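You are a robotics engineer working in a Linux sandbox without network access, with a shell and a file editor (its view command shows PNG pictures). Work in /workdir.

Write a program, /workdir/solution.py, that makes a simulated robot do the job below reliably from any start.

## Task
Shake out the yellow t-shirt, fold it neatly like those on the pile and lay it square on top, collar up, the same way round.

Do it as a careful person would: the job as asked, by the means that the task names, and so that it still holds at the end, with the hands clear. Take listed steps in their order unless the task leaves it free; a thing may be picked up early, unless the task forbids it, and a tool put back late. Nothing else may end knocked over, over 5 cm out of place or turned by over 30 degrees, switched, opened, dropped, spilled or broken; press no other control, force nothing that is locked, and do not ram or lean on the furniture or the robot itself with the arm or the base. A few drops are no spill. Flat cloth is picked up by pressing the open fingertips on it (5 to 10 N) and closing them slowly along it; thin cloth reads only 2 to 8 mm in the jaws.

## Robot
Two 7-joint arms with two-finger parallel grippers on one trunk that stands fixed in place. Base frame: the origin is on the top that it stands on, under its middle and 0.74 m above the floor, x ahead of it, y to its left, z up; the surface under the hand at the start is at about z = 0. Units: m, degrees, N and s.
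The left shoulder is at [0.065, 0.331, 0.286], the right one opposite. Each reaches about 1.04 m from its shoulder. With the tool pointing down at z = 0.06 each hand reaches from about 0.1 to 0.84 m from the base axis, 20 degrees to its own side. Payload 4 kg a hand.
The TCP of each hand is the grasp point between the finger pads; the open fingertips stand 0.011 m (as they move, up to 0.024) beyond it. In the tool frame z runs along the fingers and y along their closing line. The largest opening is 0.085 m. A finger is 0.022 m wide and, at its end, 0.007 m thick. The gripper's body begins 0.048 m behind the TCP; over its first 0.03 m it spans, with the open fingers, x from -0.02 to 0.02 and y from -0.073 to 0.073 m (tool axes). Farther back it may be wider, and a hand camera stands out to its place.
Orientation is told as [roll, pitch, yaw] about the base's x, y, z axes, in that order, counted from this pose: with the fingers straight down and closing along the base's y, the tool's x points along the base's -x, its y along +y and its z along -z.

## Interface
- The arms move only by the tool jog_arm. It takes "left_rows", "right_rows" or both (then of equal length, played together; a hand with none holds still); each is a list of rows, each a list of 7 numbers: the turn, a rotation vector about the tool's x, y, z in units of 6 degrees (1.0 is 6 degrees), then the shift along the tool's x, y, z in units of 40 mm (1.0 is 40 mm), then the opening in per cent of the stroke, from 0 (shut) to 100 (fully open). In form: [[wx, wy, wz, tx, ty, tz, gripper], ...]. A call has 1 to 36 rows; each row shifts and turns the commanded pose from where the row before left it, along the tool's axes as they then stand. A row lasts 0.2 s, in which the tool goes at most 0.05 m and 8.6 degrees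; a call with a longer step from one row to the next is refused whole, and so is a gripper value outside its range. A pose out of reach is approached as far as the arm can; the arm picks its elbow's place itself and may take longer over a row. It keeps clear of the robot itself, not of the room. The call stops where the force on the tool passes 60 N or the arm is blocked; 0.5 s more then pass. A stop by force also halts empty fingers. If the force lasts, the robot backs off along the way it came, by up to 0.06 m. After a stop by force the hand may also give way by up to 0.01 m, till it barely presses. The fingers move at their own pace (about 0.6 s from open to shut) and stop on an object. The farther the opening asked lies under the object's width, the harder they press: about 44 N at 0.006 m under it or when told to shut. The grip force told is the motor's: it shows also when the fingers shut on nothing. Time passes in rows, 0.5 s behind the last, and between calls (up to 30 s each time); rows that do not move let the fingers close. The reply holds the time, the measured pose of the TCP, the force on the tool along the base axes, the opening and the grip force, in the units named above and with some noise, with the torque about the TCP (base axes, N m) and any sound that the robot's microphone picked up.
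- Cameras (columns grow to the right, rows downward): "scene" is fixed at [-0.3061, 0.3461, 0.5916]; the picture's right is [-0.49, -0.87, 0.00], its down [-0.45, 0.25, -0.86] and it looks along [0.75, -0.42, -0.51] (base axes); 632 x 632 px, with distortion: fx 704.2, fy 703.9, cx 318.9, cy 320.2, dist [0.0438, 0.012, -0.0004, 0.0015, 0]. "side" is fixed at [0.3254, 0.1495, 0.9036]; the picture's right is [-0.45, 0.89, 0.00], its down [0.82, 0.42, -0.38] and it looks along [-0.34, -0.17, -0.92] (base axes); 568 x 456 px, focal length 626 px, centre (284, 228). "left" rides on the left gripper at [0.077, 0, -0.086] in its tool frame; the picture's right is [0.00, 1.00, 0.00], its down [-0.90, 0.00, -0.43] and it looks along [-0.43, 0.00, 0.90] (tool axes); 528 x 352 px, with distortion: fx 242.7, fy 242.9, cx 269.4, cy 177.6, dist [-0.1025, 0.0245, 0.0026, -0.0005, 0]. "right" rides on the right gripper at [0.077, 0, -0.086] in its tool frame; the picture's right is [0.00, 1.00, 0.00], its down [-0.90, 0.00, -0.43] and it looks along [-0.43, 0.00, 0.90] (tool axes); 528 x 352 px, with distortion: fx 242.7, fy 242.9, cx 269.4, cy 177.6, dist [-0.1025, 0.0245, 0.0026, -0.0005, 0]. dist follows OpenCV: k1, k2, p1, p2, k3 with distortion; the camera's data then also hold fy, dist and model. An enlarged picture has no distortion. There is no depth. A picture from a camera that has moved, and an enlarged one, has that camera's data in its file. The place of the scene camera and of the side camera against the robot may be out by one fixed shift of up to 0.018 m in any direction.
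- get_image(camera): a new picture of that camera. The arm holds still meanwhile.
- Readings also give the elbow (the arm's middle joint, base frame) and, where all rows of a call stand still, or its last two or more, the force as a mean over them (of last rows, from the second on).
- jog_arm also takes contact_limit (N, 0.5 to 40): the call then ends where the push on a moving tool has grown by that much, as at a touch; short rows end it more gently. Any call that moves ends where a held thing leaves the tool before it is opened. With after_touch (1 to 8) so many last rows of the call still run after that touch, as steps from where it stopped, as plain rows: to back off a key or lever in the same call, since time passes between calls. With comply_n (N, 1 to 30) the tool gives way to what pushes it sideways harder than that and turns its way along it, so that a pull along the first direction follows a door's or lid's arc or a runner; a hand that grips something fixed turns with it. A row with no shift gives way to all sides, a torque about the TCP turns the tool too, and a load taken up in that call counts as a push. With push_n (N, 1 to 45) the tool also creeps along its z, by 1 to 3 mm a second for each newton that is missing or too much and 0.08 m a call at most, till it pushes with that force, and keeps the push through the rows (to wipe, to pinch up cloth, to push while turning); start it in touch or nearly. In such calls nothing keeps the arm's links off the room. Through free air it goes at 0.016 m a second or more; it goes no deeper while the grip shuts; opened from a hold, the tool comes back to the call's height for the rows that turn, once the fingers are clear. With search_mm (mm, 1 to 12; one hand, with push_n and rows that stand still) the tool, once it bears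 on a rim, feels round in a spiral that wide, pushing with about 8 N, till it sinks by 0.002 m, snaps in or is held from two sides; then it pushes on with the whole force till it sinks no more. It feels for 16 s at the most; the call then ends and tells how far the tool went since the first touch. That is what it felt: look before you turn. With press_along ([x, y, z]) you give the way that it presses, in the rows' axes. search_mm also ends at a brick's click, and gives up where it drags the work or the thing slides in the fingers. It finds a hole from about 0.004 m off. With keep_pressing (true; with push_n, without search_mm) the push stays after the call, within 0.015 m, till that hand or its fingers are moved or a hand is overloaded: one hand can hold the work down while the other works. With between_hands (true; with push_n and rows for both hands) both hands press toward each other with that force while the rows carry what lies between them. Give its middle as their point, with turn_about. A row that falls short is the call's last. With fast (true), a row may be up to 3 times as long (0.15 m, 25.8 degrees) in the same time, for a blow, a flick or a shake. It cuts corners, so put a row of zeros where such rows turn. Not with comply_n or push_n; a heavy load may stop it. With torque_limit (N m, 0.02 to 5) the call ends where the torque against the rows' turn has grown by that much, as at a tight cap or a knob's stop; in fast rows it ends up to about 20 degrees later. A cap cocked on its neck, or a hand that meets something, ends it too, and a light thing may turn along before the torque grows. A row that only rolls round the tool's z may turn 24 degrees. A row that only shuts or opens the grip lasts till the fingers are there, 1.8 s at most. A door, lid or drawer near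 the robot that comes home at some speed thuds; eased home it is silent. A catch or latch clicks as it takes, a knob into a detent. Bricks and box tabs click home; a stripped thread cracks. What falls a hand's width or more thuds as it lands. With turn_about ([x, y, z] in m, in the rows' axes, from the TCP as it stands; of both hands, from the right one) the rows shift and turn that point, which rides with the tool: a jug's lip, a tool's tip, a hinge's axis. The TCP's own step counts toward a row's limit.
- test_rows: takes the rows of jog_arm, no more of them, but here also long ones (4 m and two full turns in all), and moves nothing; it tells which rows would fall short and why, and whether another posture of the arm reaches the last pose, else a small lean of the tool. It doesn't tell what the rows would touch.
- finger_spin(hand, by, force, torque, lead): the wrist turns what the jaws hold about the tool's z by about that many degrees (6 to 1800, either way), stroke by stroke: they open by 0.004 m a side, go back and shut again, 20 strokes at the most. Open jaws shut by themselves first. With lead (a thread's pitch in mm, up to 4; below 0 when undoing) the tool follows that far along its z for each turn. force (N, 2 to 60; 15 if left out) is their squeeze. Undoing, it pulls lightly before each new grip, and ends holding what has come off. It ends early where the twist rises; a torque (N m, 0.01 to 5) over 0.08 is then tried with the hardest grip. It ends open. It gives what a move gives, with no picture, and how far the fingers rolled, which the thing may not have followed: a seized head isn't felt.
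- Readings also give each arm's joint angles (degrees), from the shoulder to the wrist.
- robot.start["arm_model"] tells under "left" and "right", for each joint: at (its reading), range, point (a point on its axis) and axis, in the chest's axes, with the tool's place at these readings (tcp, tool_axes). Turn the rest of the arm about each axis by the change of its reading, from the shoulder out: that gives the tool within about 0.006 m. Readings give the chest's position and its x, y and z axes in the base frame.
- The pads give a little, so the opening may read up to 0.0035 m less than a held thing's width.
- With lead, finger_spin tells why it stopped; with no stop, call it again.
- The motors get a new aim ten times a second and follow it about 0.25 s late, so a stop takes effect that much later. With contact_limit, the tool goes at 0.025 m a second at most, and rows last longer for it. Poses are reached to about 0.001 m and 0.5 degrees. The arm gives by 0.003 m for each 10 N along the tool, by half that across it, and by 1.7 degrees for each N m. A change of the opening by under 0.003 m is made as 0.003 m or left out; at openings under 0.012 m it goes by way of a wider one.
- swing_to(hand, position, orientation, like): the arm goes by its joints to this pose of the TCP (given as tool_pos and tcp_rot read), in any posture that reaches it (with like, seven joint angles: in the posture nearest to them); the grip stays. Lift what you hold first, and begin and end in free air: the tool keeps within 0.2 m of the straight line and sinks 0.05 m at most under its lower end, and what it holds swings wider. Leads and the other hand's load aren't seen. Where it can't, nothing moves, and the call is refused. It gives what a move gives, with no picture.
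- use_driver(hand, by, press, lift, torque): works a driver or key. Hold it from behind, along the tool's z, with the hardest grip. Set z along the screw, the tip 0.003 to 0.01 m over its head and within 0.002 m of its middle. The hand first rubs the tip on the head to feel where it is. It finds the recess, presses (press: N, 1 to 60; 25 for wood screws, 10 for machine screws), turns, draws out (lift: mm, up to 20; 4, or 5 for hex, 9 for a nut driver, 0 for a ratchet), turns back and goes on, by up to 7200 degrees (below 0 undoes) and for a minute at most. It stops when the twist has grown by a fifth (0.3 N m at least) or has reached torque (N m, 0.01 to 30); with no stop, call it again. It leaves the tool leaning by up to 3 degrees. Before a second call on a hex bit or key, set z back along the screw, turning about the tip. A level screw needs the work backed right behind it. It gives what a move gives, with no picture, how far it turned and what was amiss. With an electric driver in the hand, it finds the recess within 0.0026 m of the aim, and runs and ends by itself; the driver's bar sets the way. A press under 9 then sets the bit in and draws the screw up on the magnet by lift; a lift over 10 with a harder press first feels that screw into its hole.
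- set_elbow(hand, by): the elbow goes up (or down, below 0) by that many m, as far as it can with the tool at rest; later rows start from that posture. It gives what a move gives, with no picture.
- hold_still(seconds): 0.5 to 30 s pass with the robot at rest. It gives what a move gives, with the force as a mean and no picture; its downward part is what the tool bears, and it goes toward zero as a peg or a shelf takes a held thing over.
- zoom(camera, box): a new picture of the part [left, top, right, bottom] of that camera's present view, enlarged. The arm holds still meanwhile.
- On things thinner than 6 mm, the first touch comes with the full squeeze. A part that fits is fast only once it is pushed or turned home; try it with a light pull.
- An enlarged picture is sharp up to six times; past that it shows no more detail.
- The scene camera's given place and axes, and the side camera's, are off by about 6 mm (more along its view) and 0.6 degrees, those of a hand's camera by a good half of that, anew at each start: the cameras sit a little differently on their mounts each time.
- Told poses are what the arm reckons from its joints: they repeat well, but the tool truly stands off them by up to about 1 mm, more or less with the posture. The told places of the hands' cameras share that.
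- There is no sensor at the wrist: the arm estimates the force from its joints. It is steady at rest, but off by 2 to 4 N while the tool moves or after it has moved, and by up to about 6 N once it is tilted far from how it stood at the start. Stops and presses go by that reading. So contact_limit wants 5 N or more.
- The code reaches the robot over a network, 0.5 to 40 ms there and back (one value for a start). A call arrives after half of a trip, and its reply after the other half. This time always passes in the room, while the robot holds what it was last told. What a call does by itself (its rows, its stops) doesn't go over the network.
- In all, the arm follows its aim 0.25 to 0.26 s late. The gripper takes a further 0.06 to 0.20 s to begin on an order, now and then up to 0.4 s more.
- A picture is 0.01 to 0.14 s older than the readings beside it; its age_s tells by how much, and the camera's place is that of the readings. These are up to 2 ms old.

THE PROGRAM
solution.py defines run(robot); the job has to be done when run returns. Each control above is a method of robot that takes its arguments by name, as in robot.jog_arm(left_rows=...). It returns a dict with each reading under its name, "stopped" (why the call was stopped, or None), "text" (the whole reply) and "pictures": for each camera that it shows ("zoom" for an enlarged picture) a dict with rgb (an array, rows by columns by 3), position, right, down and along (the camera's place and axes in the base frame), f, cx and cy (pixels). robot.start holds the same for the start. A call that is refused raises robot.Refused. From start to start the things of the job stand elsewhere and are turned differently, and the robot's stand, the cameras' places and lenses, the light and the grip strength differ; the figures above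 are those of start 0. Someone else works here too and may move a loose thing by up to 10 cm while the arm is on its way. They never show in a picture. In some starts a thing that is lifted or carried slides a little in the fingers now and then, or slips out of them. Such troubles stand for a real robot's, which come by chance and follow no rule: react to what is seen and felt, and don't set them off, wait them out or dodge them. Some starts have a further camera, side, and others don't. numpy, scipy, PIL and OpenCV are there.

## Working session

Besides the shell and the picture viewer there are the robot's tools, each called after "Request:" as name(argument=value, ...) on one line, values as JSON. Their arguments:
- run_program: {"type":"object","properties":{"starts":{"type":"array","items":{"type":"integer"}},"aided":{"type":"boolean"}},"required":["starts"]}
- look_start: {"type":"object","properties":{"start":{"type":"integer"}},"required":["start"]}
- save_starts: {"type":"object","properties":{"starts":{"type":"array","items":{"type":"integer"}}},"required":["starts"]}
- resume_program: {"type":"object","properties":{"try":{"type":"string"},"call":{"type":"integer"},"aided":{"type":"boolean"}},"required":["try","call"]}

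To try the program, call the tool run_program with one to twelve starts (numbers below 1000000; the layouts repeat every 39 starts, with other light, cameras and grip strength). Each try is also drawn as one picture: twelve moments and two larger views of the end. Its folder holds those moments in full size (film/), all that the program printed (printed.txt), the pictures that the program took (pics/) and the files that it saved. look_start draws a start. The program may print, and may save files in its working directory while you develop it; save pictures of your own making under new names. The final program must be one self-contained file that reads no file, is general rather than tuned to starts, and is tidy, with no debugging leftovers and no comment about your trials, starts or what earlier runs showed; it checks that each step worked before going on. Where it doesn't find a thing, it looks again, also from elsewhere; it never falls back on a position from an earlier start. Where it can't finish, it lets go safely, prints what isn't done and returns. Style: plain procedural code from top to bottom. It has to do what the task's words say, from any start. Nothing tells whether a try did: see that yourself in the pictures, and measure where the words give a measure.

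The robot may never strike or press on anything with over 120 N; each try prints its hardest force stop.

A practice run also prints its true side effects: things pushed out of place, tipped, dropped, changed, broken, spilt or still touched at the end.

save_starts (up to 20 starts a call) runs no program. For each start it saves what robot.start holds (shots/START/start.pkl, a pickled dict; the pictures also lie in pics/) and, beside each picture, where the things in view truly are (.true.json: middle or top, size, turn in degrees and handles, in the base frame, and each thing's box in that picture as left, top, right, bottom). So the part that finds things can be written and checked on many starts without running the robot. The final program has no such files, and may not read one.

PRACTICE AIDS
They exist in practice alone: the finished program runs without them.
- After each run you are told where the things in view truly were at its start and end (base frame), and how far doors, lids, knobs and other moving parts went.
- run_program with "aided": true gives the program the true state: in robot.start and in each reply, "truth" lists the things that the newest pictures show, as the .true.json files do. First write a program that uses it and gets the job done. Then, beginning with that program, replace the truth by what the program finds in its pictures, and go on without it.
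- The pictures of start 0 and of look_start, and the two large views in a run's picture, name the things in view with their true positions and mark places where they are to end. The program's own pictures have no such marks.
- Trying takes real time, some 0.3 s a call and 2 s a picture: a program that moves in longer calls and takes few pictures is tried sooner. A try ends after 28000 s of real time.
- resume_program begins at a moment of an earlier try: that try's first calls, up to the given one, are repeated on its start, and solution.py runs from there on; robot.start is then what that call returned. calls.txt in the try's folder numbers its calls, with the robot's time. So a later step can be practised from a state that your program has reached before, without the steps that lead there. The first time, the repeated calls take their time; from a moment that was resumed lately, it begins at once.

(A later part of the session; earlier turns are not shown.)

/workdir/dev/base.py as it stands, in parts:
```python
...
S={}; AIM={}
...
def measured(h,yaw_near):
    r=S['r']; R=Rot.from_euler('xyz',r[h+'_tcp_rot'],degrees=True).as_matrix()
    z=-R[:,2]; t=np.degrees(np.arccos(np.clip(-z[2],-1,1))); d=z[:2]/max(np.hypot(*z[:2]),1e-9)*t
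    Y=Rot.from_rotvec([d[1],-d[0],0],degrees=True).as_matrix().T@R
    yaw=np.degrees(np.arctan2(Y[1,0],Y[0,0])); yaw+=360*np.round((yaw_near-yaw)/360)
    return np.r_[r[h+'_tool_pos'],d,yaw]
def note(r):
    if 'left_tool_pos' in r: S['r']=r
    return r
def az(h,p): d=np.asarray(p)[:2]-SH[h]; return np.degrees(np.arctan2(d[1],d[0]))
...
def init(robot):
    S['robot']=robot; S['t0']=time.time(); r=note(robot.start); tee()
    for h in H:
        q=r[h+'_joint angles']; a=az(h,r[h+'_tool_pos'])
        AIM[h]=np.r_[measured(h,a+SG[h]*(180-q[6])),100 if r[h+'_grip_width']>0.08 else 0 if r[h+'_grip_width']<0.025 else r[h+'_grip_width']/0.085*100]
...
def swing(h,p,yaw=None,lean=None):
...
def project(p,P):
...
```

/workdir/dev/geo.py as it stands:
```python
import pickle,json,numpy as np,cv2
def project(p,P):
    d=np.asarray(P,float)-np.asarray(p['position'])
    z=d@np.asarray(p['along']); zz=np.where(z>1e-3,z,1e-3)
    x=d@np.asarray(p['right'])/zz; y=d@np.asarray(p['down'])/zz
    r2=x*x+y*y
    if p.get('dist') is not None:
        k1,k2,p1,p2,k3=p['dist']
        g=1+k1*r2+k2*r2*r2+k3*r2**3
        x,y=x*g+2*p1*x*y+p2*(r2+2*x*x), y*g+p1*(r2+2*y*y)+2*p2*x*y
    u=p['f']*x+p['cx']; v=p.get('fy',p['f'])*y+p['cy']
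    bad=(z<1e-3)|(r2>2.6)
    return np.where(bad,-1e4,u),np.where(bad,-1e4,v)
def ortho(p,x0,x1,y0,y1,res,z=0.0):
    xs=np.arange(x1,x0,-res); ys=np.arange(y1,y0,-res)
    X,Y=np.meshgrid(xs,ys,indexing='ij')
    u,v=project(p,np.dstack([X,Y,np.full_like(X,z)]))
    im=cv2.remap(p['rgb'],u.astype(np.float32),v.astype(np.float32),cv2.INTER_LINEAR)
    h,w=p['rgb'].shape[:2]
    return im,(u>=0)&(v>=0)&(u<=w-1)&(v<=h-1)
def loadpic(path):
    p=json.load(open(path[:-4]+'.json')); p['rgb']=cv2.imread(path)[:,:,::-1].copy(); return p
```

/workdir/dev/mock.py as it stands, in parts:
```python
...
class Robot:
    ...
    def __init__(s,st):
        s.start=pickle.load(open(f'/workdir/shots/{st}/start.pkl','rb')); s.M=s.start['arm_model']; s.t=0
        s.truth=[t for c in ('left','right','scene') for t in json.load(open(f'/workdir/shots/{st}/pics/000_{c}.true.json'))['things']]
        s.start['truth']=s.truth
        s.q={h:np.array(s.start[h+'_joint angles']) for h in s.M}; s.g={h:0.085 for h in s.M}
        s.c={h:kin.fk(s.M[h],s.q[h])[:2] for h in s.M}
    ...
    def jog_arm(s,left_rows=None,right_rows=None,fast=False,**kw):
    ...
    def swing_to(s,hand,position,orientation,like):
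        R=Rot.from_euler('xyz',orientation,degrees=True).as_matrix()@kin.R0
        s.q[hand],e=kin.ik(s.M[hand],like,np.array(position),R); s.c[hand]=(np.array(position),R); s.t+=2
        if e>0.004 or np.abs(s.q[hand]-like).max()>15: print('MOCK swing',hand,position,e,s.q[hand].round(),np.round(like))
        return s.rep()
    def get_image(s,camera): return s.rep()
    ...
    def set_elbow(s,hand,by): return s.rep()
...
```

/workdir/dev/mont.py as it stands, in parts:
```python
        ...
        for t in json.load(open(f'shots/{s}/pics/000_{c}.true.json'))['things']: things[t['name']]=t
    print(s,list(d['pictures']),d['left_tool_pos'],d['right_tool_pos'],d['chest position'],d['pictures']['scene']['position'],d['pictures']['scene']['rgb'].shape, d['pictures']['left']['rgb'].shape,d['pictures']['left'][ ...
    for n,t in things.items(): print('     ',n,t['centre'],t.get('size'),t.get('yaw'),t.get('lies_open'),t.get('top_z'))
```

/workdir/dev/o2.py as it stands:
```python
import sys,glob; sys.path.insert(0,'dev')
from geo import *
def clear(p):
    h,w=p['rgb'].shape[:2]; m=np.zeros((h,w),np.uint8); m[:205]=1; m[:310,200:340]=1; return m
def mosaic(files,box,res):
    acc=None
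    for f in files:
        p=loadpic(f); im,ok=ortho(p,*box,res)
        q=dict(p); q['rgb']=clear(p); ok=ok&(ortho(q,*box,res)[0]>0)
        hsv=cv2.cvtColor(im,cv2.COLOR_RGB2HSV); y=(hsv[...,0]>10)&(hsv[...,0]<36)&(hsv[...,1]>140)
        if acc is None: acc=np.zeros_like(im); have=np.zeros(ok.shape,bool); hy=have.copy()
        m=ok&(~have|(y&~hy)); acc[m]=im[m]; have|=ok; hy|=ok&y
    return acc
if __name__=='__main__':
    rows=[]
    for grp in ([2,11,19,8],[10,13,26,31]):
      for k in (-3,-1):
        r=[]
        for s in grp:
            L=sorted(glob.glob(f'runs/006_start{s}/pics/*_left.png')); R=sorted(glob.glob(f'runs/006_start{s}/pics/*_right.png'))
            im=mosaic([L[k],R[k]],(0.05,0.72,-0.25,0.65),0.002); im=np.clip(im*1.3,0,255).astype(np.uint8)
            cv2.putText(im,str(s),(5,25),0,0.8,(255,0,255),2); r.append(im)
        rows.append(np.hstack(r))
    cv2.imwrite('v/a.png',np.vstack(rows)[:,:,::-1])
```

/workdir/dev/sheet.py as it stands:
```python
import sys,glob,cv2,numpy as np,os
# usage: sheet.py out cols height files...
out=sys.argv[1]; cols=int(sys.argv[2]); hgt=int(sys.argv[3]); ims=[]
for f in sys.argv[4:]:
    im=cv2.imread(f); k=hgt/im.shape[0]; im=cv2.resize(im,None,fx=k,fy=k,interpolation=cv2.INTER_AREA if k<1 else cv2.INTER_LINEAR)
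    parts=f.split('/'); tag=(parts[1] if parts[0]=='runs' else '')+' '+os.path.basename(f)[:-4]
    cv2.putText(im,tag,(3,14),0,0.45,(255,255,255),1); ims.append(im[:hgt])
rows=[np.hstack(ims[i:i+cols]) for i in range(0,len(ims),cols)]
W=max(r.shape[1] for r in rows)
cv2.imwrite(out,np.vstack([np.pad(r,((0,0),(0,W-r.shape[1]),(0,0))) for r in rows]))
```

View /workdir/v/a.png

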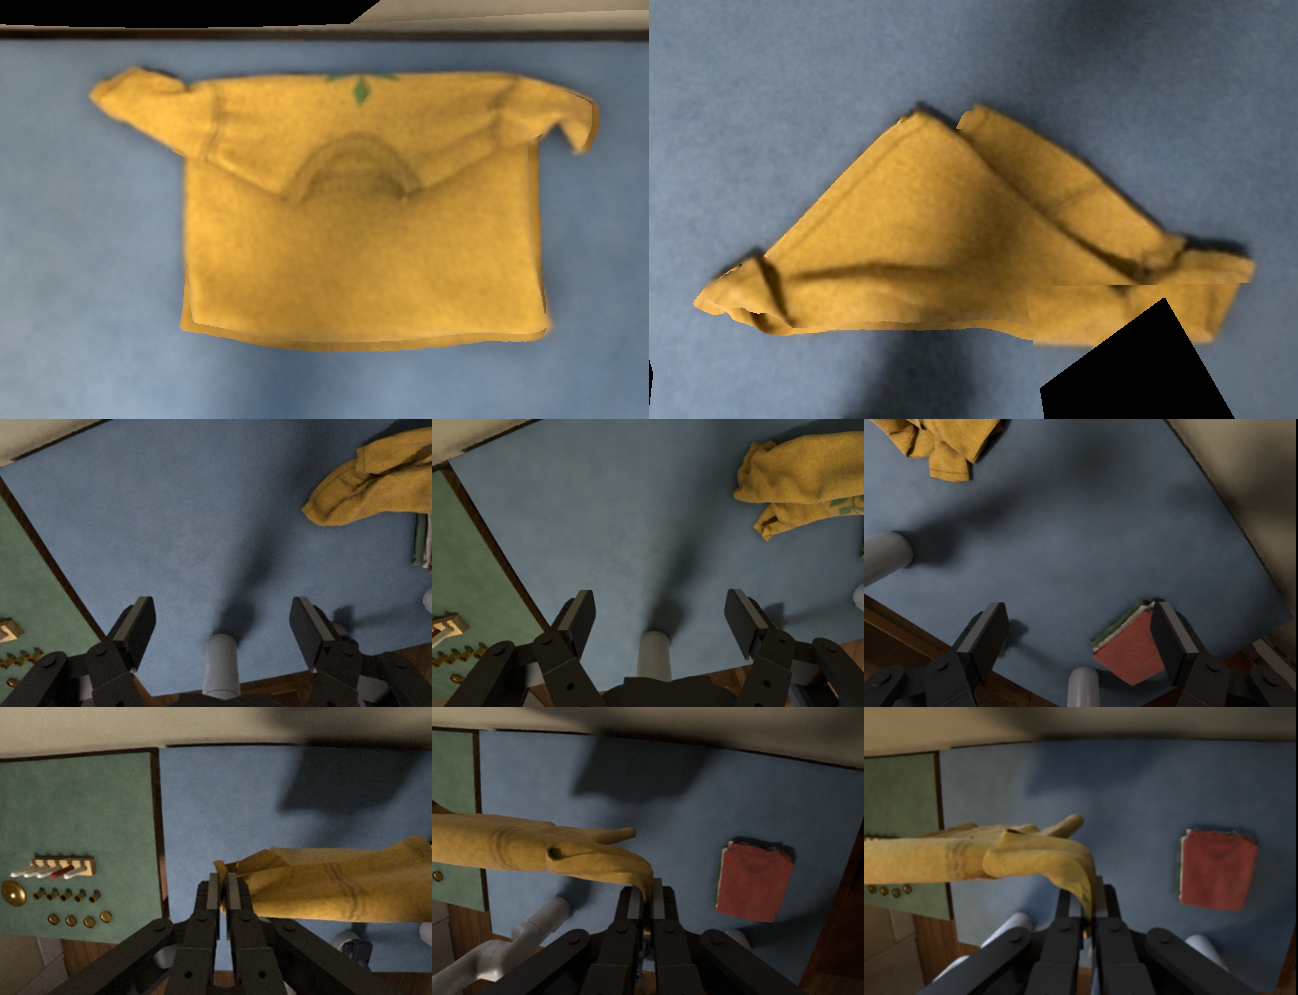

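```bash
cd /workdir
cat > dev/o4.py <<'E'
import sys; sys.path.insert(0,'dev')
from geo import *
ims=[]
for s,c in [(6,'scene'),(10,'scene'),(14,'scene'),(27,'scene')]:
    p=pickle.load(open(f'shots/{s}/start.pkl','rb'))['pictures'][c]; im=np.clip(p['rgb']*1.8,0,255).astype(np.uint8)
    def dot(P,col):
        u,v=project(p,np.array(P)); cv2.circle(im,(int(u),int(v)),3,col,-1)
    for z in np.arange(0,0.8,0.1):
        dot([0,0,z],(255,0,0)); dot([-0.1,0,z],(0,255,0)); dot([-0.2,0,z],(0,255,255)); dot([0.1,0,z],(255,255,0))
    ims.append(cv2.resize(im,(480,480)))
cv2.imwrite('v/a.png',np.hstack(ims)[:,:,::-1])
E
python3 dev/o4.py
```

```text
(no output)
```

View /workdir/v/a.png

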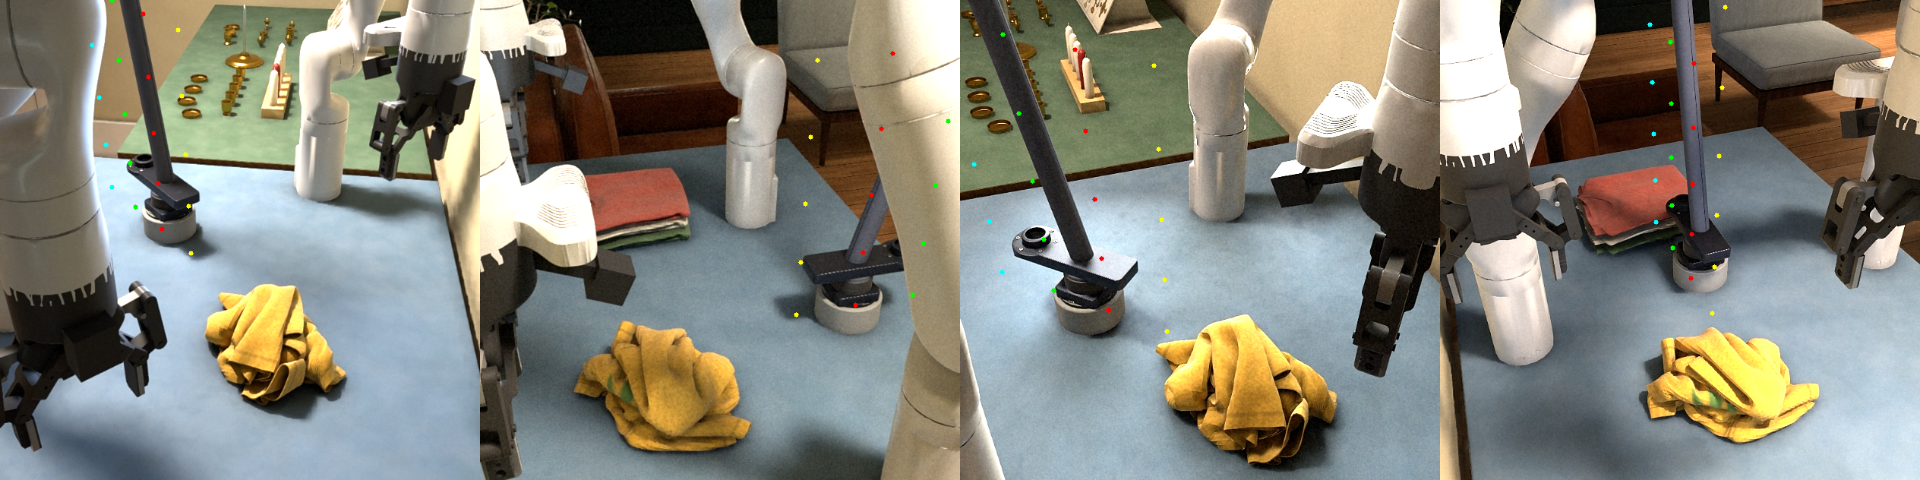

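```bash
cd /workdir && cat > dev/e4.py <<'E'
def run(robot):
    init(robot); shots=[]
    for h in H:
        s=1 if robot.start[h+'_joint angles'][6]>0 else -1
        p=[0.27,SG[h]*0.15,0.45]
        for j7 in (120*s,0,-120*s):
            swing(h,p,az(h,p)+SG[h]*(180-j7))
            r=robot.get_image(camera=h); note(r); shots.append((h,r))
    pickle.dump(shots,open('shots.pkl','wb'))
    f=open('log.txt','w')
    def q(tag): print(tag,S['r']['t'],np.round(S['r']['right_joint angles']),measured('right',AIM['right'][5]),file=f)
    q('a'); swing('right',[0.3,-0.15,0.4]); q('swing')
    note(robot.jog_arm(right_rows=[[0,0,3.75,0,0,0,100]]*4)); q('roll')
    note(robot.set_elbow(hand='right',by=0.2)); q('elbow')
    note(robot.jog_arm(right_rows=[[0,0,-3.75,0,0,0.1,100]]*4,fast=True)); q('fast')
    f.close()
E
cat dev/base.py dev/e4.py > solution.py; python3 dev/mock.py 3
```

```text
Traceback (most recent call last):
  File "/workdir/dev/mock.py", line 42, in <module>
    g={}; exec(compile(src,'solution.py','exec'),g); g['run'](Robot(st))
                                                     ~~~~~~~~^^^^^^^^^^^
  File "solution.py", line 145, in run
    note(robot.jog_arm(right_rows=[[0,0,3.75,0,0,0,100]]*4)); q('roll')
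         ~~~~~~~~~~~~~^^^^^^^^^^^^^^^^^^^^^^^^^^^^^^^^^^^^^
  File "/workdir/dev/mock.py", line 25, in jog_arm
    assert np.linalg.norm(w[:3])*6<=8.6*k and np.linalg.norm(w[3:6])*0.04<=0.05*k,w
           ^^^^^^^^^^^^^^^^^^^^^^^^^^^^^^^^^^^^^^^^^^^^^^^^^^^^^^^^^^^^^^^^^^^^^^
AssertionError: [  0.     0.     3.75   0.     0.     0.   100.  ]
```

Request:
run_program(starts=[0,3,9,12,16,18,23,27,28,30,5,11])

```text
start 0: the program ran to its end; ended at 43 s after 16 calls; force stops 0; side effects: none; picture: runs/007_start0/film.png
truly, at the start (base frame, m): yellow t-shirt middle [0.197, 0.039, 0.03], its own corners (two of the hem, then the upper outer ends) [[0.125, 0.004, 0.002], [0.208, 0.01, 0.005], [0.244, -0.034, 0.001], [0.097, 0.071, 0.001]], the middle of its top edge [0.288, 0.085, 0.009], 18% lying open; folded red t-shirt middle [0.472, -0.264, 0.052], turned -45.0 degrees; folded cream t-shirt middle [0.48, -0.256, 0.031], turned -44.0 degrees; folded green t-shirt middle [0.472, -0.26, 0.01], turned -46.0 degrees
truly, at the end (base frame, m): yellow t-shirt middle [0.197, 0.039, 0.03], its own corners (two of the hem, then the upper outer ends) [[0.125, 0.004, 0.002], [0.208, 0.01, 0.005], [0.244, -0.034, 0.001], [0.097, 0.071, 0.001]], the middle of its top edge [0.288, 0.085, 0.009], 18% lying open; folded red t-shirt middle [0.472, -0.264, 0.052], turned -45.0 degrees; folded cream t-shirt middle [0.48, -0.256, 0.031], turned -44.0 degrees; folded green t-shirt middle [0.472, -0.26, 0.01], turned -46.0 degrees

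start 3: the program ran to its end; ended at 44 s after 16 calls; force stops 0; side effects: none; picture: runs/007_start3/film.png
truly, at the start (base frame, m): yellow t-shirt middle [0.251, 0.087, 0.03], its own corners (two of the hem, then the upper outer ends) [[0.194, 0.145, 0.002], [0.226, 0.068, 0.005], [0.196, 0.02, 0.001], [0.249, 0.192, 0.001]], the middle of its top edge [0.323, 0.015, 0.009], 17% lying open; short white candle middle [0.782, 0.725, 0.063], turned -135.0 degrees
truly, at the end (base frame, m): yellow t-shirt middle [0.251, 0.087, 0.03], its own corners (two of the hem, then the upper outer ends) [[0.194, 0.145, 0.002], [0.226, 0.068, 0.005], [0.196, 0.02, 0.001], [0.249, 0.192, 0.001]], the middle of its top edge [0.323, 0.015, 0.009], 17% lying open

start 9: the program ran to its end; ended at 44 s after 16 calls; force stops 0; side effects: none; picture: runs/007_start9/film.png
truly, at the start (base frame, m): yellow t-shirt middle [0.263, -0.144, 0.03], its own corners (two of the hem, then the upper outer ends) [[0.23, -0.071, 0.002], [0.234, -0.154, 0.005], [0.19, -0.189, 0.001], [0.297, -0.045, 0.001]], the middle of its top edge [0.307, -0.236, 0.009], 18% lying open
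truly, at the end (base frame, m): yellow t-shirt middle [0.263, -0.144, 0.03], its own corners (two of the hem, then the upper outer ends) [[0.23, -0.071, 0.002], [0.234, -0.154, 0.005], [0.19, -0.189, 0.001], [0.297, -0.045, 0.001]], the middle of its top edge [0.307, -0.236, 0.009], 18% lying open

start 12: the program ran to its end; ended at 43 s after 16 calls; force stops 0; side effects: none; picture: runs/007_start12/film.png
truly, at the start (base frame, m): yellow t-shirt middle [0.105, 0.184, 0.03], its own corners (two of the hem, then the upper outer ends) [[0.041, 0.135, 0.002], [0.121, 0.157, 0.005], [0.165, 0.122, 0.001], [0.001, 0.195, 0.001]], the middle of its top edge [0.185, 0.247, 0.009], 18% lying open; folded red t-shirt middle [0.436, -0.158, 0.052], turned -45.0 degrees; folded cream t-shirt middle [0.445, -0.15, 0.031], turned -44.0 degrees; folded green t-shirt middle [0.436, -0.154, 0.01], turned -46.0 degrees
truly, at the end (base frame, m): yellow t-shirt middle [0.105, 0.184, 0.03], its own corners (two of the hem, then the upper outer ends) [[0.041, 0.135, 0.002], [0.121, 0.157, 0.005], [0.165, 0.122, 0.001], [0.001, 0.195, 0.001]], the middle of its top edge [0.185, 0.247, 0.009], 18% lying open; folded red t-shirt middle [0.436, -0.158, 0.052], turned -45.0 degrees; folded cream t-shirt middle [0.445, -0.15, 0.031], turned -44.0 degrees; folded green t-shirt middle [0.436, -0.154, 0.01], turned -46.0 degrees

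start 16: the program ran to its end; ended at 45 s after 16 calls; force stops 0; side effects: none; picture: runs/007_start16/film.png
truly, at the start (base frame, m): yellow t-shirt middle [0.359, 0.048, 0.03], its own corners (two of the hem, then the upper outer ends) [[0.279, 0.039, 0.002], [0.359, 0.017, 0.005], [0.379, -0.036, 0.001], [0.275, 0.111, 0.001]], the middle of its top edge [0.46, 0.061, 0.009], 18% lying open; folded red t-shirt middle [0.613, -0.335, 0.052], turned -45.0 degrees; folded cream t-shirt middle [0.622, -0.327, 0.031], turned -44.0 degrees; folded green t-shirt middle [0.613, -0.331, 0.01], turned -46.0 degrees
truly, at the end (base frame, m): yellow t-shirt middle [0.359, 0.048, 0.03], its own corners (two of the hem, then the upper outer ends) [[0.279, 0.039, 0.002], [0.359, 0.017, 0.005], [0.379, -0.036, 0.001], [0.275, 0.111, 0.001]], the middle of its top edge [0.46, 0.061, 0.009], 18% lying open

start 18: the program ran to its end; ended at 44 s after 16 calls; force stops 0; side effects: none; picture: runs/007_start18/film.png
truly, at the start (base frame, m): yellow t-shirt middle [0.279, 0.113, 0.03], its own corners (two of the hem, then the upper outer ends) [[0.259, 0.035, 0.002], [0.307, 0.102, 0.005], [0.364, 0.102, 0.001], [0.19, 0.057, 0.001]], the middle of its top edge [0.302, 0.213, 0.009], 18% lying open; folded red t-shirt middle [0.72, 0.047, 0.052], turned 0.0 degrees; folded cream t-shirt middle [0.721, 0.058, 0.031], turned 1.0 degrees; folded green t-shirt middle [0.717, 0.049, 0.01], turned -1.0 degrees
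truly, at the end (base frame, m): yellow t-shirt middle [0.279, 0.113, 0.03], its own corners (two of the hem, then the upper outer ends) [[0.259, 0.035, 0.002], [0.307, 0.102, 0.005], [0.364, 0.102, 0.001], [0.19, 0.057, 0.001]], the middle of its top edge [0.302, 0.213, 0.009], 18% lying open

start 23: the program ran to its end; ended at 44 s after 16 calls; force stops 0; side effects: none; picture: runs/007_start23/film.png
truly, at the start (base frame, m): yellow t-shirt middle [0.501, 0.077, 0.03], its own corners (two of the hem, then the upper outer ends) [[0.51, -0.003, 0.002], [0.532, 0.077, 0.005], [0.585, 0.097, 0.001], [0.438, -0.007, 0.001]], the middle of its top edge [0.488, 0.178, 0.009], 18% lying open
truly, at the end (base frame, m): yellow t-shirt middle [0.501, 0.077, 0.03], its own corners (two of the hem, then the upper outer ends) [[0.51, -0.003, 0.002], [0.532, 0.077, 0.005], [0.585, 0.097, 0.001], [0.438, -0.007, 0.001]], the middle of its top edge [0.488, 0.178, 0.009], 18% lying open

start 27: the program ran to its end; ended at 48 s after 16 calls; force stops 0; side effects: none; picture: runs/007_start27/film.png
truly, at the start (base frame, m): yellow t-shirt middle [0.263, -0.068, 0.03], its own corners (two of the hem, then the upper outer ends) [[0.251, 0.011, 0.002], [0.232, -0.069, 0.005], [0.18, -0.091, 0.001], [0.323, 0.018, 0.001]], the middle of its top edge [0.28, -0.169, 0.009], 17% lying open
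truly, at the end (base frame, m): yellow t-shirt middle [0.263, -0.068, 0.03], its own corners (two of the hem, then the upper outer ends) [[0.251, 0.011, 0.002], [0.232, -0.069, 0.005], [0.18, -0.091, 0.001], [0.323, 0.018, 0.001]], the middle of its top edge [0.28, -0.169, 0.009], 17% lying open

start 28: the program ran to its end; ended at 43 s after 16 calls; force stops 0; side effects: none; picture: runs/007_start28/film.png
truly, at the start (base frame, m): yellow t-shirt middle [0.39, -0.003, 0.03], its own corners (two of the hem, then the upper outer ends) [[0.316, -0.035, 0.002], [0.398, -0.032, 0.005], [0.433, -0.078, 0.001], [0.291, 0.033, 0.001]], the middle of its top edge [0.483, 0.039, 0.009], 18% lying open
truly, at the end (base frame, m): yellow t-shirt middle [0.39, -0.003, 0.03], its own corners (two of the hem, then the upper outer ends) [[0.316, -0.035, 0.002], [0.398, -0.032, 0.005], [0.433, -0.078, 0.001], [0.291, 0.033, 0.001]], the middle of its top edge [0.483, 0.039, 0.009], 18% lying open

start 30: the program ran to its end; ended at 45 s after 16 calls; force stops 0; side effects: none; picture: runs/007_start30/film.png
truly, at the start (base frame, m): yellow t-shirt middle [0.362, 0.081, 0.03], its own corners (two of the hem, then the upper outer ends) [[0.316, 0.015, 0.002], [0.385, 0.06, 0.005], [0.438, 0.039, 0.001], [0.259, 0.06, 0.001]], the middle of its top edge [0.42, 0.165, 0.009], 17% lying open
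truly, at the end (base frame, m): yellow t-shirt middle [0.362, 0.081, 0.03], its own corners (two of the hem, then the upper outer ends) [[0.316, 0.015, 0.002], [0.385, 0.06, 0.005], [0.438, 0.039, 0.001], [0.259, 0.06, 0.001]], the middle of its top edge [0.42, 0.165, 0.009], 17% lying open

start 5: the program ran to its end; ended at 46 s after 16 calls; force stops 0; side effects: none; picture: runs/007_start5/film.png
truly, at the start (base frame, m): yellow t-shirt middle [0.368, -0.081, 0.03], its own corners (two of the hem, then the upper outer ends) [[0.309, -0.136, 0.002], [0.386, -0.106, 0.005], [0.434, -0.138, 0.001], [0.263, -0.08, 0.001]], the middle of its top edge [0.442, -0.011, 0.009], 18% lying open; folded red t-shirt middle [0.613, -0.405, 0.052], turned -45.0 degrees; folded cream t-shirt middle [0.622, -0.397, 0.031], turned -44.0 degrees; folded green t-shirt middle [0.613, -0.401, 0.01], turned -46.0 degrees
truly, at the end (base frame, m): yellow t-shirt middle [0.368, -0.081, 0.03], its own corners (two of the hem, then the upper outer ends) [[0.309, -0.136, 0.002], [0.386, -0.106, 0.005], [0.434, -0.138, 0.001], [0.263, -0.08, 0.001]], the middle of its top edge [0.442, -0.011, 0.009], 18% lying open

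start 11: the program ran to its end; ended at 43 s after 16 calls; force stops 0; side effects: none; picture: runs/007_start11/film.png
truly, at the start (base frame, m): yellow t-shirt middle [0.401, 0.138, 0.03], its own corners (two of the hem, then the upper outer ends) [[0.321, 0.133, 0.002], [0.399, 0.108, 0.005], [0.416, 0.053, 0.001], [0.32, 0.205, 0.001]], the middle of its top edge [0.503, 0.146, 0.009], 18% lying open; folded red t-shirt middle [0.347, -0.32, 0.052], turned -90.0 degrees; folded cream t-shirt middle [0.358, -0.321, 0.031], turned -89.0 degrees; folded green t-shirt middle [0.35, -0.318, 0.01], turned -91.0 degrees
truly, at the end (base frame, m): yellow t-shirt middle [0.401, 0.138, 0.03], its own corners (two of the hem, then the upper outer ends) [[0.321, 0.133, 0.002], [0.399, 0.108, 0.005], [0.416, 0.053, 0.001], [0.32, 0.205, 0.001]], the middle of its top edge [0.503, 0.146, 0.009], 18% lying open; folded red t-shirt middle [0.347, -0.32, 0.052], turned -90.0 degrees; folded cream t-shirt middle [0.358, -0.321, 0.031], turned -89.0 degrees; folded green t-shirt middle [0.35, -0.318, 0.01], turned -91.0 degrees
```

```bash
cd /workdir && cat runs/007_start0/log.txt
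mkdir -p src && cat > src/10_head.py <<'E'
"""Shake out the yellow t-shirt, fold it like those on the pile and lay it on top.

The shirt is hung up by its far ends and laid down again until its hem shows. Held by the hem it is
shaken and laid on its front. Then both sides and the lower half are folded onto its back, and the
parcel is turned over as it is carried onto the pile. Every step starts from a new look.
"""
import cv2
import numpy as np
from scipy.spatial.transform import Rotation

HANDS = ("left", "right")
SIDE = {"left": 1, "right": -1}
OTHER = {"left": "right", "right": "left"}
SHOULDER = {"left": np.array([0.06, 0.33]), "right": np.array([0.06, -0.33])}
SHOULDER_Z, UPPER_ARM, FOREARM, WRIST_TO_TCP = 0.286, 0.421, 0.314, 0.31
POST = np.array([-0.03, 0.0])
TOOL_DOWN = np.diag([-1.0, 1.0, -1.0])

state = {}  # the robot, its last reply and what is known of the room
aim = {}  # for each hand: x, y, z, lean toward x and y, yaw (degrees), opening (per cent)


class Trouble(Exception):
    """A step did not work as it should."""


# ---------------------------------------------------------------- plane geometry

def unit(degrees):
    angle = np.radians(degrees)
    return np.stack([np.cos(angle), np.sin(angle)], -1)


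def bearing(vector):
    return np.degrees(np.arctan2(vector[..., 1], vector[..., 0]))


def length(vector):
    return np.linalg.norm(vector, axis=-1)


def direction(vector):
    return vector / np.maximum(length(vector), 1e-9)[..., None]


def leftward(vector):
    return np.stack([-vector[..., 1], vector[..., 0]], -1)


def over(value):
    return np.maximum(value, 0.0)


def gap_to_line(point, start, end):
    """Distance from a point to the stretch between start and end."""
    line = end - start
    share = np.clip(np.sum((point - start) * line, -1) / np.maximum(np.sum(line * line, -1), 1e-9), 0, 1)
    return length(start + share[..., None] * line - point)


def turning(vector_degrees):
    return cv2.Rodrigues(np.radians(np.array(vector_degrees, float)))[0]

E
cat > src/30_see.py <<'E'

# ---------------------------------------------------------------- pictures and top views

MAP_HALF = 1.3  # top views reach this far from the base axis


def project(picture, points):
    """Column, row and depth of base frame points in a picture."""
    offset = points - np.asarray(picture["position"])
    depth = offset @ np.asarray(picture["along"])
    x = offset @ np.asarray(picture["right"]) / np.maximum(depth, 1e-3)
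    y = offset @ np.asarray(picture["down"]) / np.maximum(depth, 1e-3)
    k1, k2, p1, p2, k3 = picture.get("dist", np.zeros(5))
    r2 = np.minimum(x * x + y * y, 3.0)
    gain = 1 + r2 * (k1 + r2 * (k2 + r2 * k3))
    column = picture["cx"] + picture["f"] * (x * gain + 2 * p1 * x * y + p2 * (r2 + 2 * x * x))
    row = picture["cy"] + picture.get("fy", picture["f"]) * (y * gain + p1 * (r2 + 2 * y * y) + 2 * p2 * x * y)
    return np.where(depth > 0.02, column, -1e4), np.where(depth > 0.02, row, -1e4), depth


def arm_points(hand, angles):
    """Foot, shoulder, elbow, wrist, flange and TCP of an arm at these joint angles."""
    model, start = state["model"][hand], state["chest"]
    turn, shift, points = np.eye(3), start.copy(), []
    for point, axis, at, angle in zip(model["point"], model["axis"], model["at"], angles):
        points.append(turn @ point + shift)
        joint = turning(direction(np.array(axis)) * (angle - at))
        shift, turn = shift + turn @ (point - joint @ point), turn @ joint
    return np.array([points[0] * [1, 1, 0], points[1], points[3], points[5], points[6], turn @ model["tcp"] + shift])


def open_view(picture, hand, reply):
    """For each pixel of a hand camera's picture: how far it lies from what the robot itself hides."""
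    rows, columns = picture["rgb"].shape[:2]
    clear = np.ones((rows, columns), np.uint8)
    fingers = np.array([[-1, 0.2], [-0.62, 0.2], [-0.5, 0.11], [-0.27, 0.11], [-0.3, 0.52], [0.3, 0.52],
                        [0.27, 0.11], [0.5, 0.11], [0.62, 0.2], [1, 0.2], [2, 0.2], [2, 2], [-2, 2], [-2, 0.2]])
    cv2.fillPoly(clear, [np.int32(fingers * picture["f"] + [picture["cx"], picture["cy"]])], 0)
    links = [([-0.03, 0, 0.02], [-0.03, 0, 0.1], 0.055), ([0.04, 0, 0.1], [-0.12, 0, 0.1], 0.04),
             ([-0.035, 0, 0.1], [-0.12, 0, 0.6], 0.025)]
    for arm in HANDS:
        points = arm_points(arm, reply[arm + "_joint angles"])
        links += list(zip(points, points[1:], (0.055, 0.06) if arm == hand else (0.055, 0.06, 0.055, 0.085, 0.095)))
    for start, end, radius in links:
        for column, row, depth in zip(*project(picture, np.linspace(start, end, 12))):
            slant = np.hypot(column - picture["cx"], row - picture["cy"]) / picture["f"]
            if depth > 0.06 and slant < 1.6:
                cv2.circle(clear, (int(column), int(row)), int(picture["f"] * radius / depth * np.hypot(1, slant)), 0, -1)
    return cv2.distanceTransform(np.pad(clear, 1), cv2.DIST_L2, 3)[1:-1, 1:-1]


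def snap(hand):
    reply = note(state["robot"].get_image(camera=hand))
    picture = reply["pictures"][hand]
    return dict(picture, open=open_view(picture, hand, reply))


def grid(centre, ahead, half, cell):
    """Table points of a square top view whose columns run along ahead and whose rows run to its left."""
    steps = (np.arange(int(2 * half / cell)) + 0.5) * cell - half
    return centre + steps[None, :, None] * ahead + steps[:, None, None] * leftward(ahead)


def top_view(pictures, points, height):
    """Colours of the points at this height, each from the picture that shows it best, and which are seen."""
    colours, best = np.zeros(points.shape[:2] + (3,), np.uint8), np.zeros(points.shape[:2], np.float32)
    points = np.dstack([points, np.full(points.shape[:2], height)])
    for picture in pictures:
        column, row, _ = (part.astype(np.float32) for part in project(picture, points))
        worth = np.minimum(cv2.remap(picture["open"], column, row, cv2.INTER_NEAREST), 8)
        worth = worth / length(points - picture["position"]) ** 2
        better = worth > best
        colours[better] = cv2.remap(picture["rgb"], column, row, cv2.INTER_LINEAR)[better]
        best = np.maximum(best, worth)
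    return colours, best > 0


def tints(colours):
    """Shares of red, green and blue in each cell's light."""
    smooth = cv2.GaussianBlur(colours.astype(np.float32), (3, 3), 0) + 1.0
    return np.moveaxis(smooth / smooth.sum(-1, keepdims=True), -1, 0)


def morph(mask, operation, size):
    return cv2.morphologyEx(mask.astype(np.uint8), operation, cv2.getStructuringElement(cv2.MORPH_ELLIPSE, (size, size))) > 0


def largest(mask):
    """The largest patch of a mask with its holes filled."""
    outlines = cv2.findContours(mask.astype(np.uint8), cv2.RETR_EXTERNAL, cv2.CHAIN_APPROX_NONE)[0]
    patch = np.zeros(mask.shape, np.uint8)
    if outlines:
        cv2.drawContours(patch, [max(outlines, key=cv2.contourArea)], -1, 1, -1)
    return patch > 0


def hull_of(mask):
    filled = np.zeros(mask.shape, np.uint8)
    if mask.any():
        cv2.fillConvexPoly(filled, cv2.convexHull(cv2.findNonZero(mask.astype(np.uint8))), 1)
    return filled > 0


def depth_inside(mask, cell):
    """Distance to a mask's outline: above zero inside it, below zero outside."""
    mask = mask.astype(np.uint8)
    return (cv2.distanceTransform(mask, cv2.DIST_L2, 5) - cv2.distanceTransform(1 - mask, cv2.DIST_L2, 5)) * cell


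def is_yellow(colours):
    red, green, blue = tints(colours)
    return (blue < 0.17) & (green > 0.55 * red) & (green < 1.15 * red) & (colours.max(-1) > 20)


def is_red(colours):
    red, green, blue = tints(colours)
    return (red > 0.43) & (green < 0.68 * red) & (blue > 0.55 * green) & (colours.max(-1) > 15)


# ---------------------------------------------------------------- the table and the pile

ROOM_CELL = 0.01


def read_map(name, points):
    cells = np.clip(((points + MAP_HALF) / ROOM_CELL).astype(int), 0, len(state[name]) - 1)
    return state[name][cells[..., 1], cells[..., 0]]


def map_table(pictures):
    """Note how far each place lies from the table's edges, any of which may run along a wall."""
    points = grid(np.zeros(2), unit(0), MAP_HALF, ROOM_CELL)
    votes, looks = np.zeros(points.shape[:2]), np.zeros(points.shape[:2])
    for picture in pictures:
        colours, seen = top_view([picture], points, 0.0)
        red, green, blue = tints(colours)
        votes += seen & (blue > red) & (blue > green - 0.02) & (colours.max(-1) > 15)
        looks += seen
    table = hull_of(largest(morph(votes > 0.4 * looks, cv2.MORPH_OPEN, 5)))
    if table.sum() * ROOM_CELL ** 2 < 0.4:
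        raise Trouble("the table was not found")
    state["edge"] = depth_inside(table, ROOM_CELL)


def pile_top(picture, points, height):
    colours, seen = top_view([picture], points, height)
    return is_red(colours) & seen & (read_map("edge", points) > 0.01), seen


def spot_pile(pictures):
    """Rough middle of the pile, or None."""
    points = grid(np.zeros(2), unit(0), MAP_HALF, ROOM_CELL)
    top = np.any([pile_top(picture, points, 0.05)[0] for picture in pictures], 0)
    top = largest(morph(top, cv2.MORPH_OPEN, 5))
    return points[top].mean(0) if top.sum() * ROOM_CELL ** 2 > 0.012 else None

E
cat > dev/t1.py <<'E'
import glob,pickle,time
exec(open('src/10_head.py').read()+open('src/30_see.py').read())
ims=[]
for s in [0,3,9,12,16,18,23,27,28,30,5,11]:
    d=pickle.load(open(f'shots/{s}/start.pkl','rb')); state.update(model=d['arm_model'],chest=np.array(d['chest position']))
    t=time.time()
    shots=[('left',d),('right',d)]+pickle.load(open(f'runs/007_start{s}/shots.pkl','rb'))
    pics=[dict(r['pictures'][h],open=open_view(r['pictures'][h],h,r)) for h,r in shots]
    map_table(pics); p=spot_pile(pics)
    print(s,p.round(3) if p is not None else None,(state['edge']>0).sum()*1e-4,round(time.time()-t,2))
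    pts=grid(np.zeros(2),unit(0),MAP_HALF,0.005); im,seen=top_view(pics,pts,0); im=np.clip(im*1.5,0,255).astype(np.uint8)
    e=read_map('edge',pts); im[(e>0)&(e<0.011)]=(255,0,255)
    if p is not None: cv2.circle(im,tuple(((p+MAP_HALF)/0.005).astype(int)),4,(0,255,0),-1)
    im=np.ascontiguousarray(im.transpose(1,0,2)[::-1,::-1][20:420,60:460]); cv2.putText(im,str(s),(5,25),0,0.8,(255,255,255),2); ims.append(im)
cv2.imwrite('v/a.png',np.vstack([np.hstack(ims[i:i+4]) for i in (0,4,8)])[:,:,::-1])
E
python3 dev/t1.py
```

```text
a 31.4 [  37.   -5.   -3.   85.   -0.  100. -119.] [   0.27    -0.15     0.45     0.079    0.117 -259.2  ]
swing 38.1 [38. -2.  2. 91.  0. 91.  0.] [   0.3     -0.149    0.4     -0.16    -0.12  -143.2  ]
roll 40.2 [ 35.  -2.  -2.  91.  -0.  90. -90.] [   0.3    -0.15    0.4    -0.     -0.   -233.5 ]
elbow 41.0 [ 35.  -2.  -2.  91.  -0.  90. -90.] [   0.3    -0.15    0.4    -0.     -0.   -233.3 ]
fast 43.1 [35. -2. -1. 94. -0. 88.  1.] [   0.3     -0.15     0.384   -0.041    0.22  -142.9  ]Traceback (most recent call last):
  File "/workdir/dev/t1.py", line 8, in <module>
    pics=[dict(r['pictures'][h],open=open_view(r['pictures'][h],h,r)) for h,r in shots]
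                                     ~~~~~~~~~^^^^^^^^^^^^^^^^^^^^^^
  File "<string>", line 105, in open_view
KeyError: 'left_joint angles'
```

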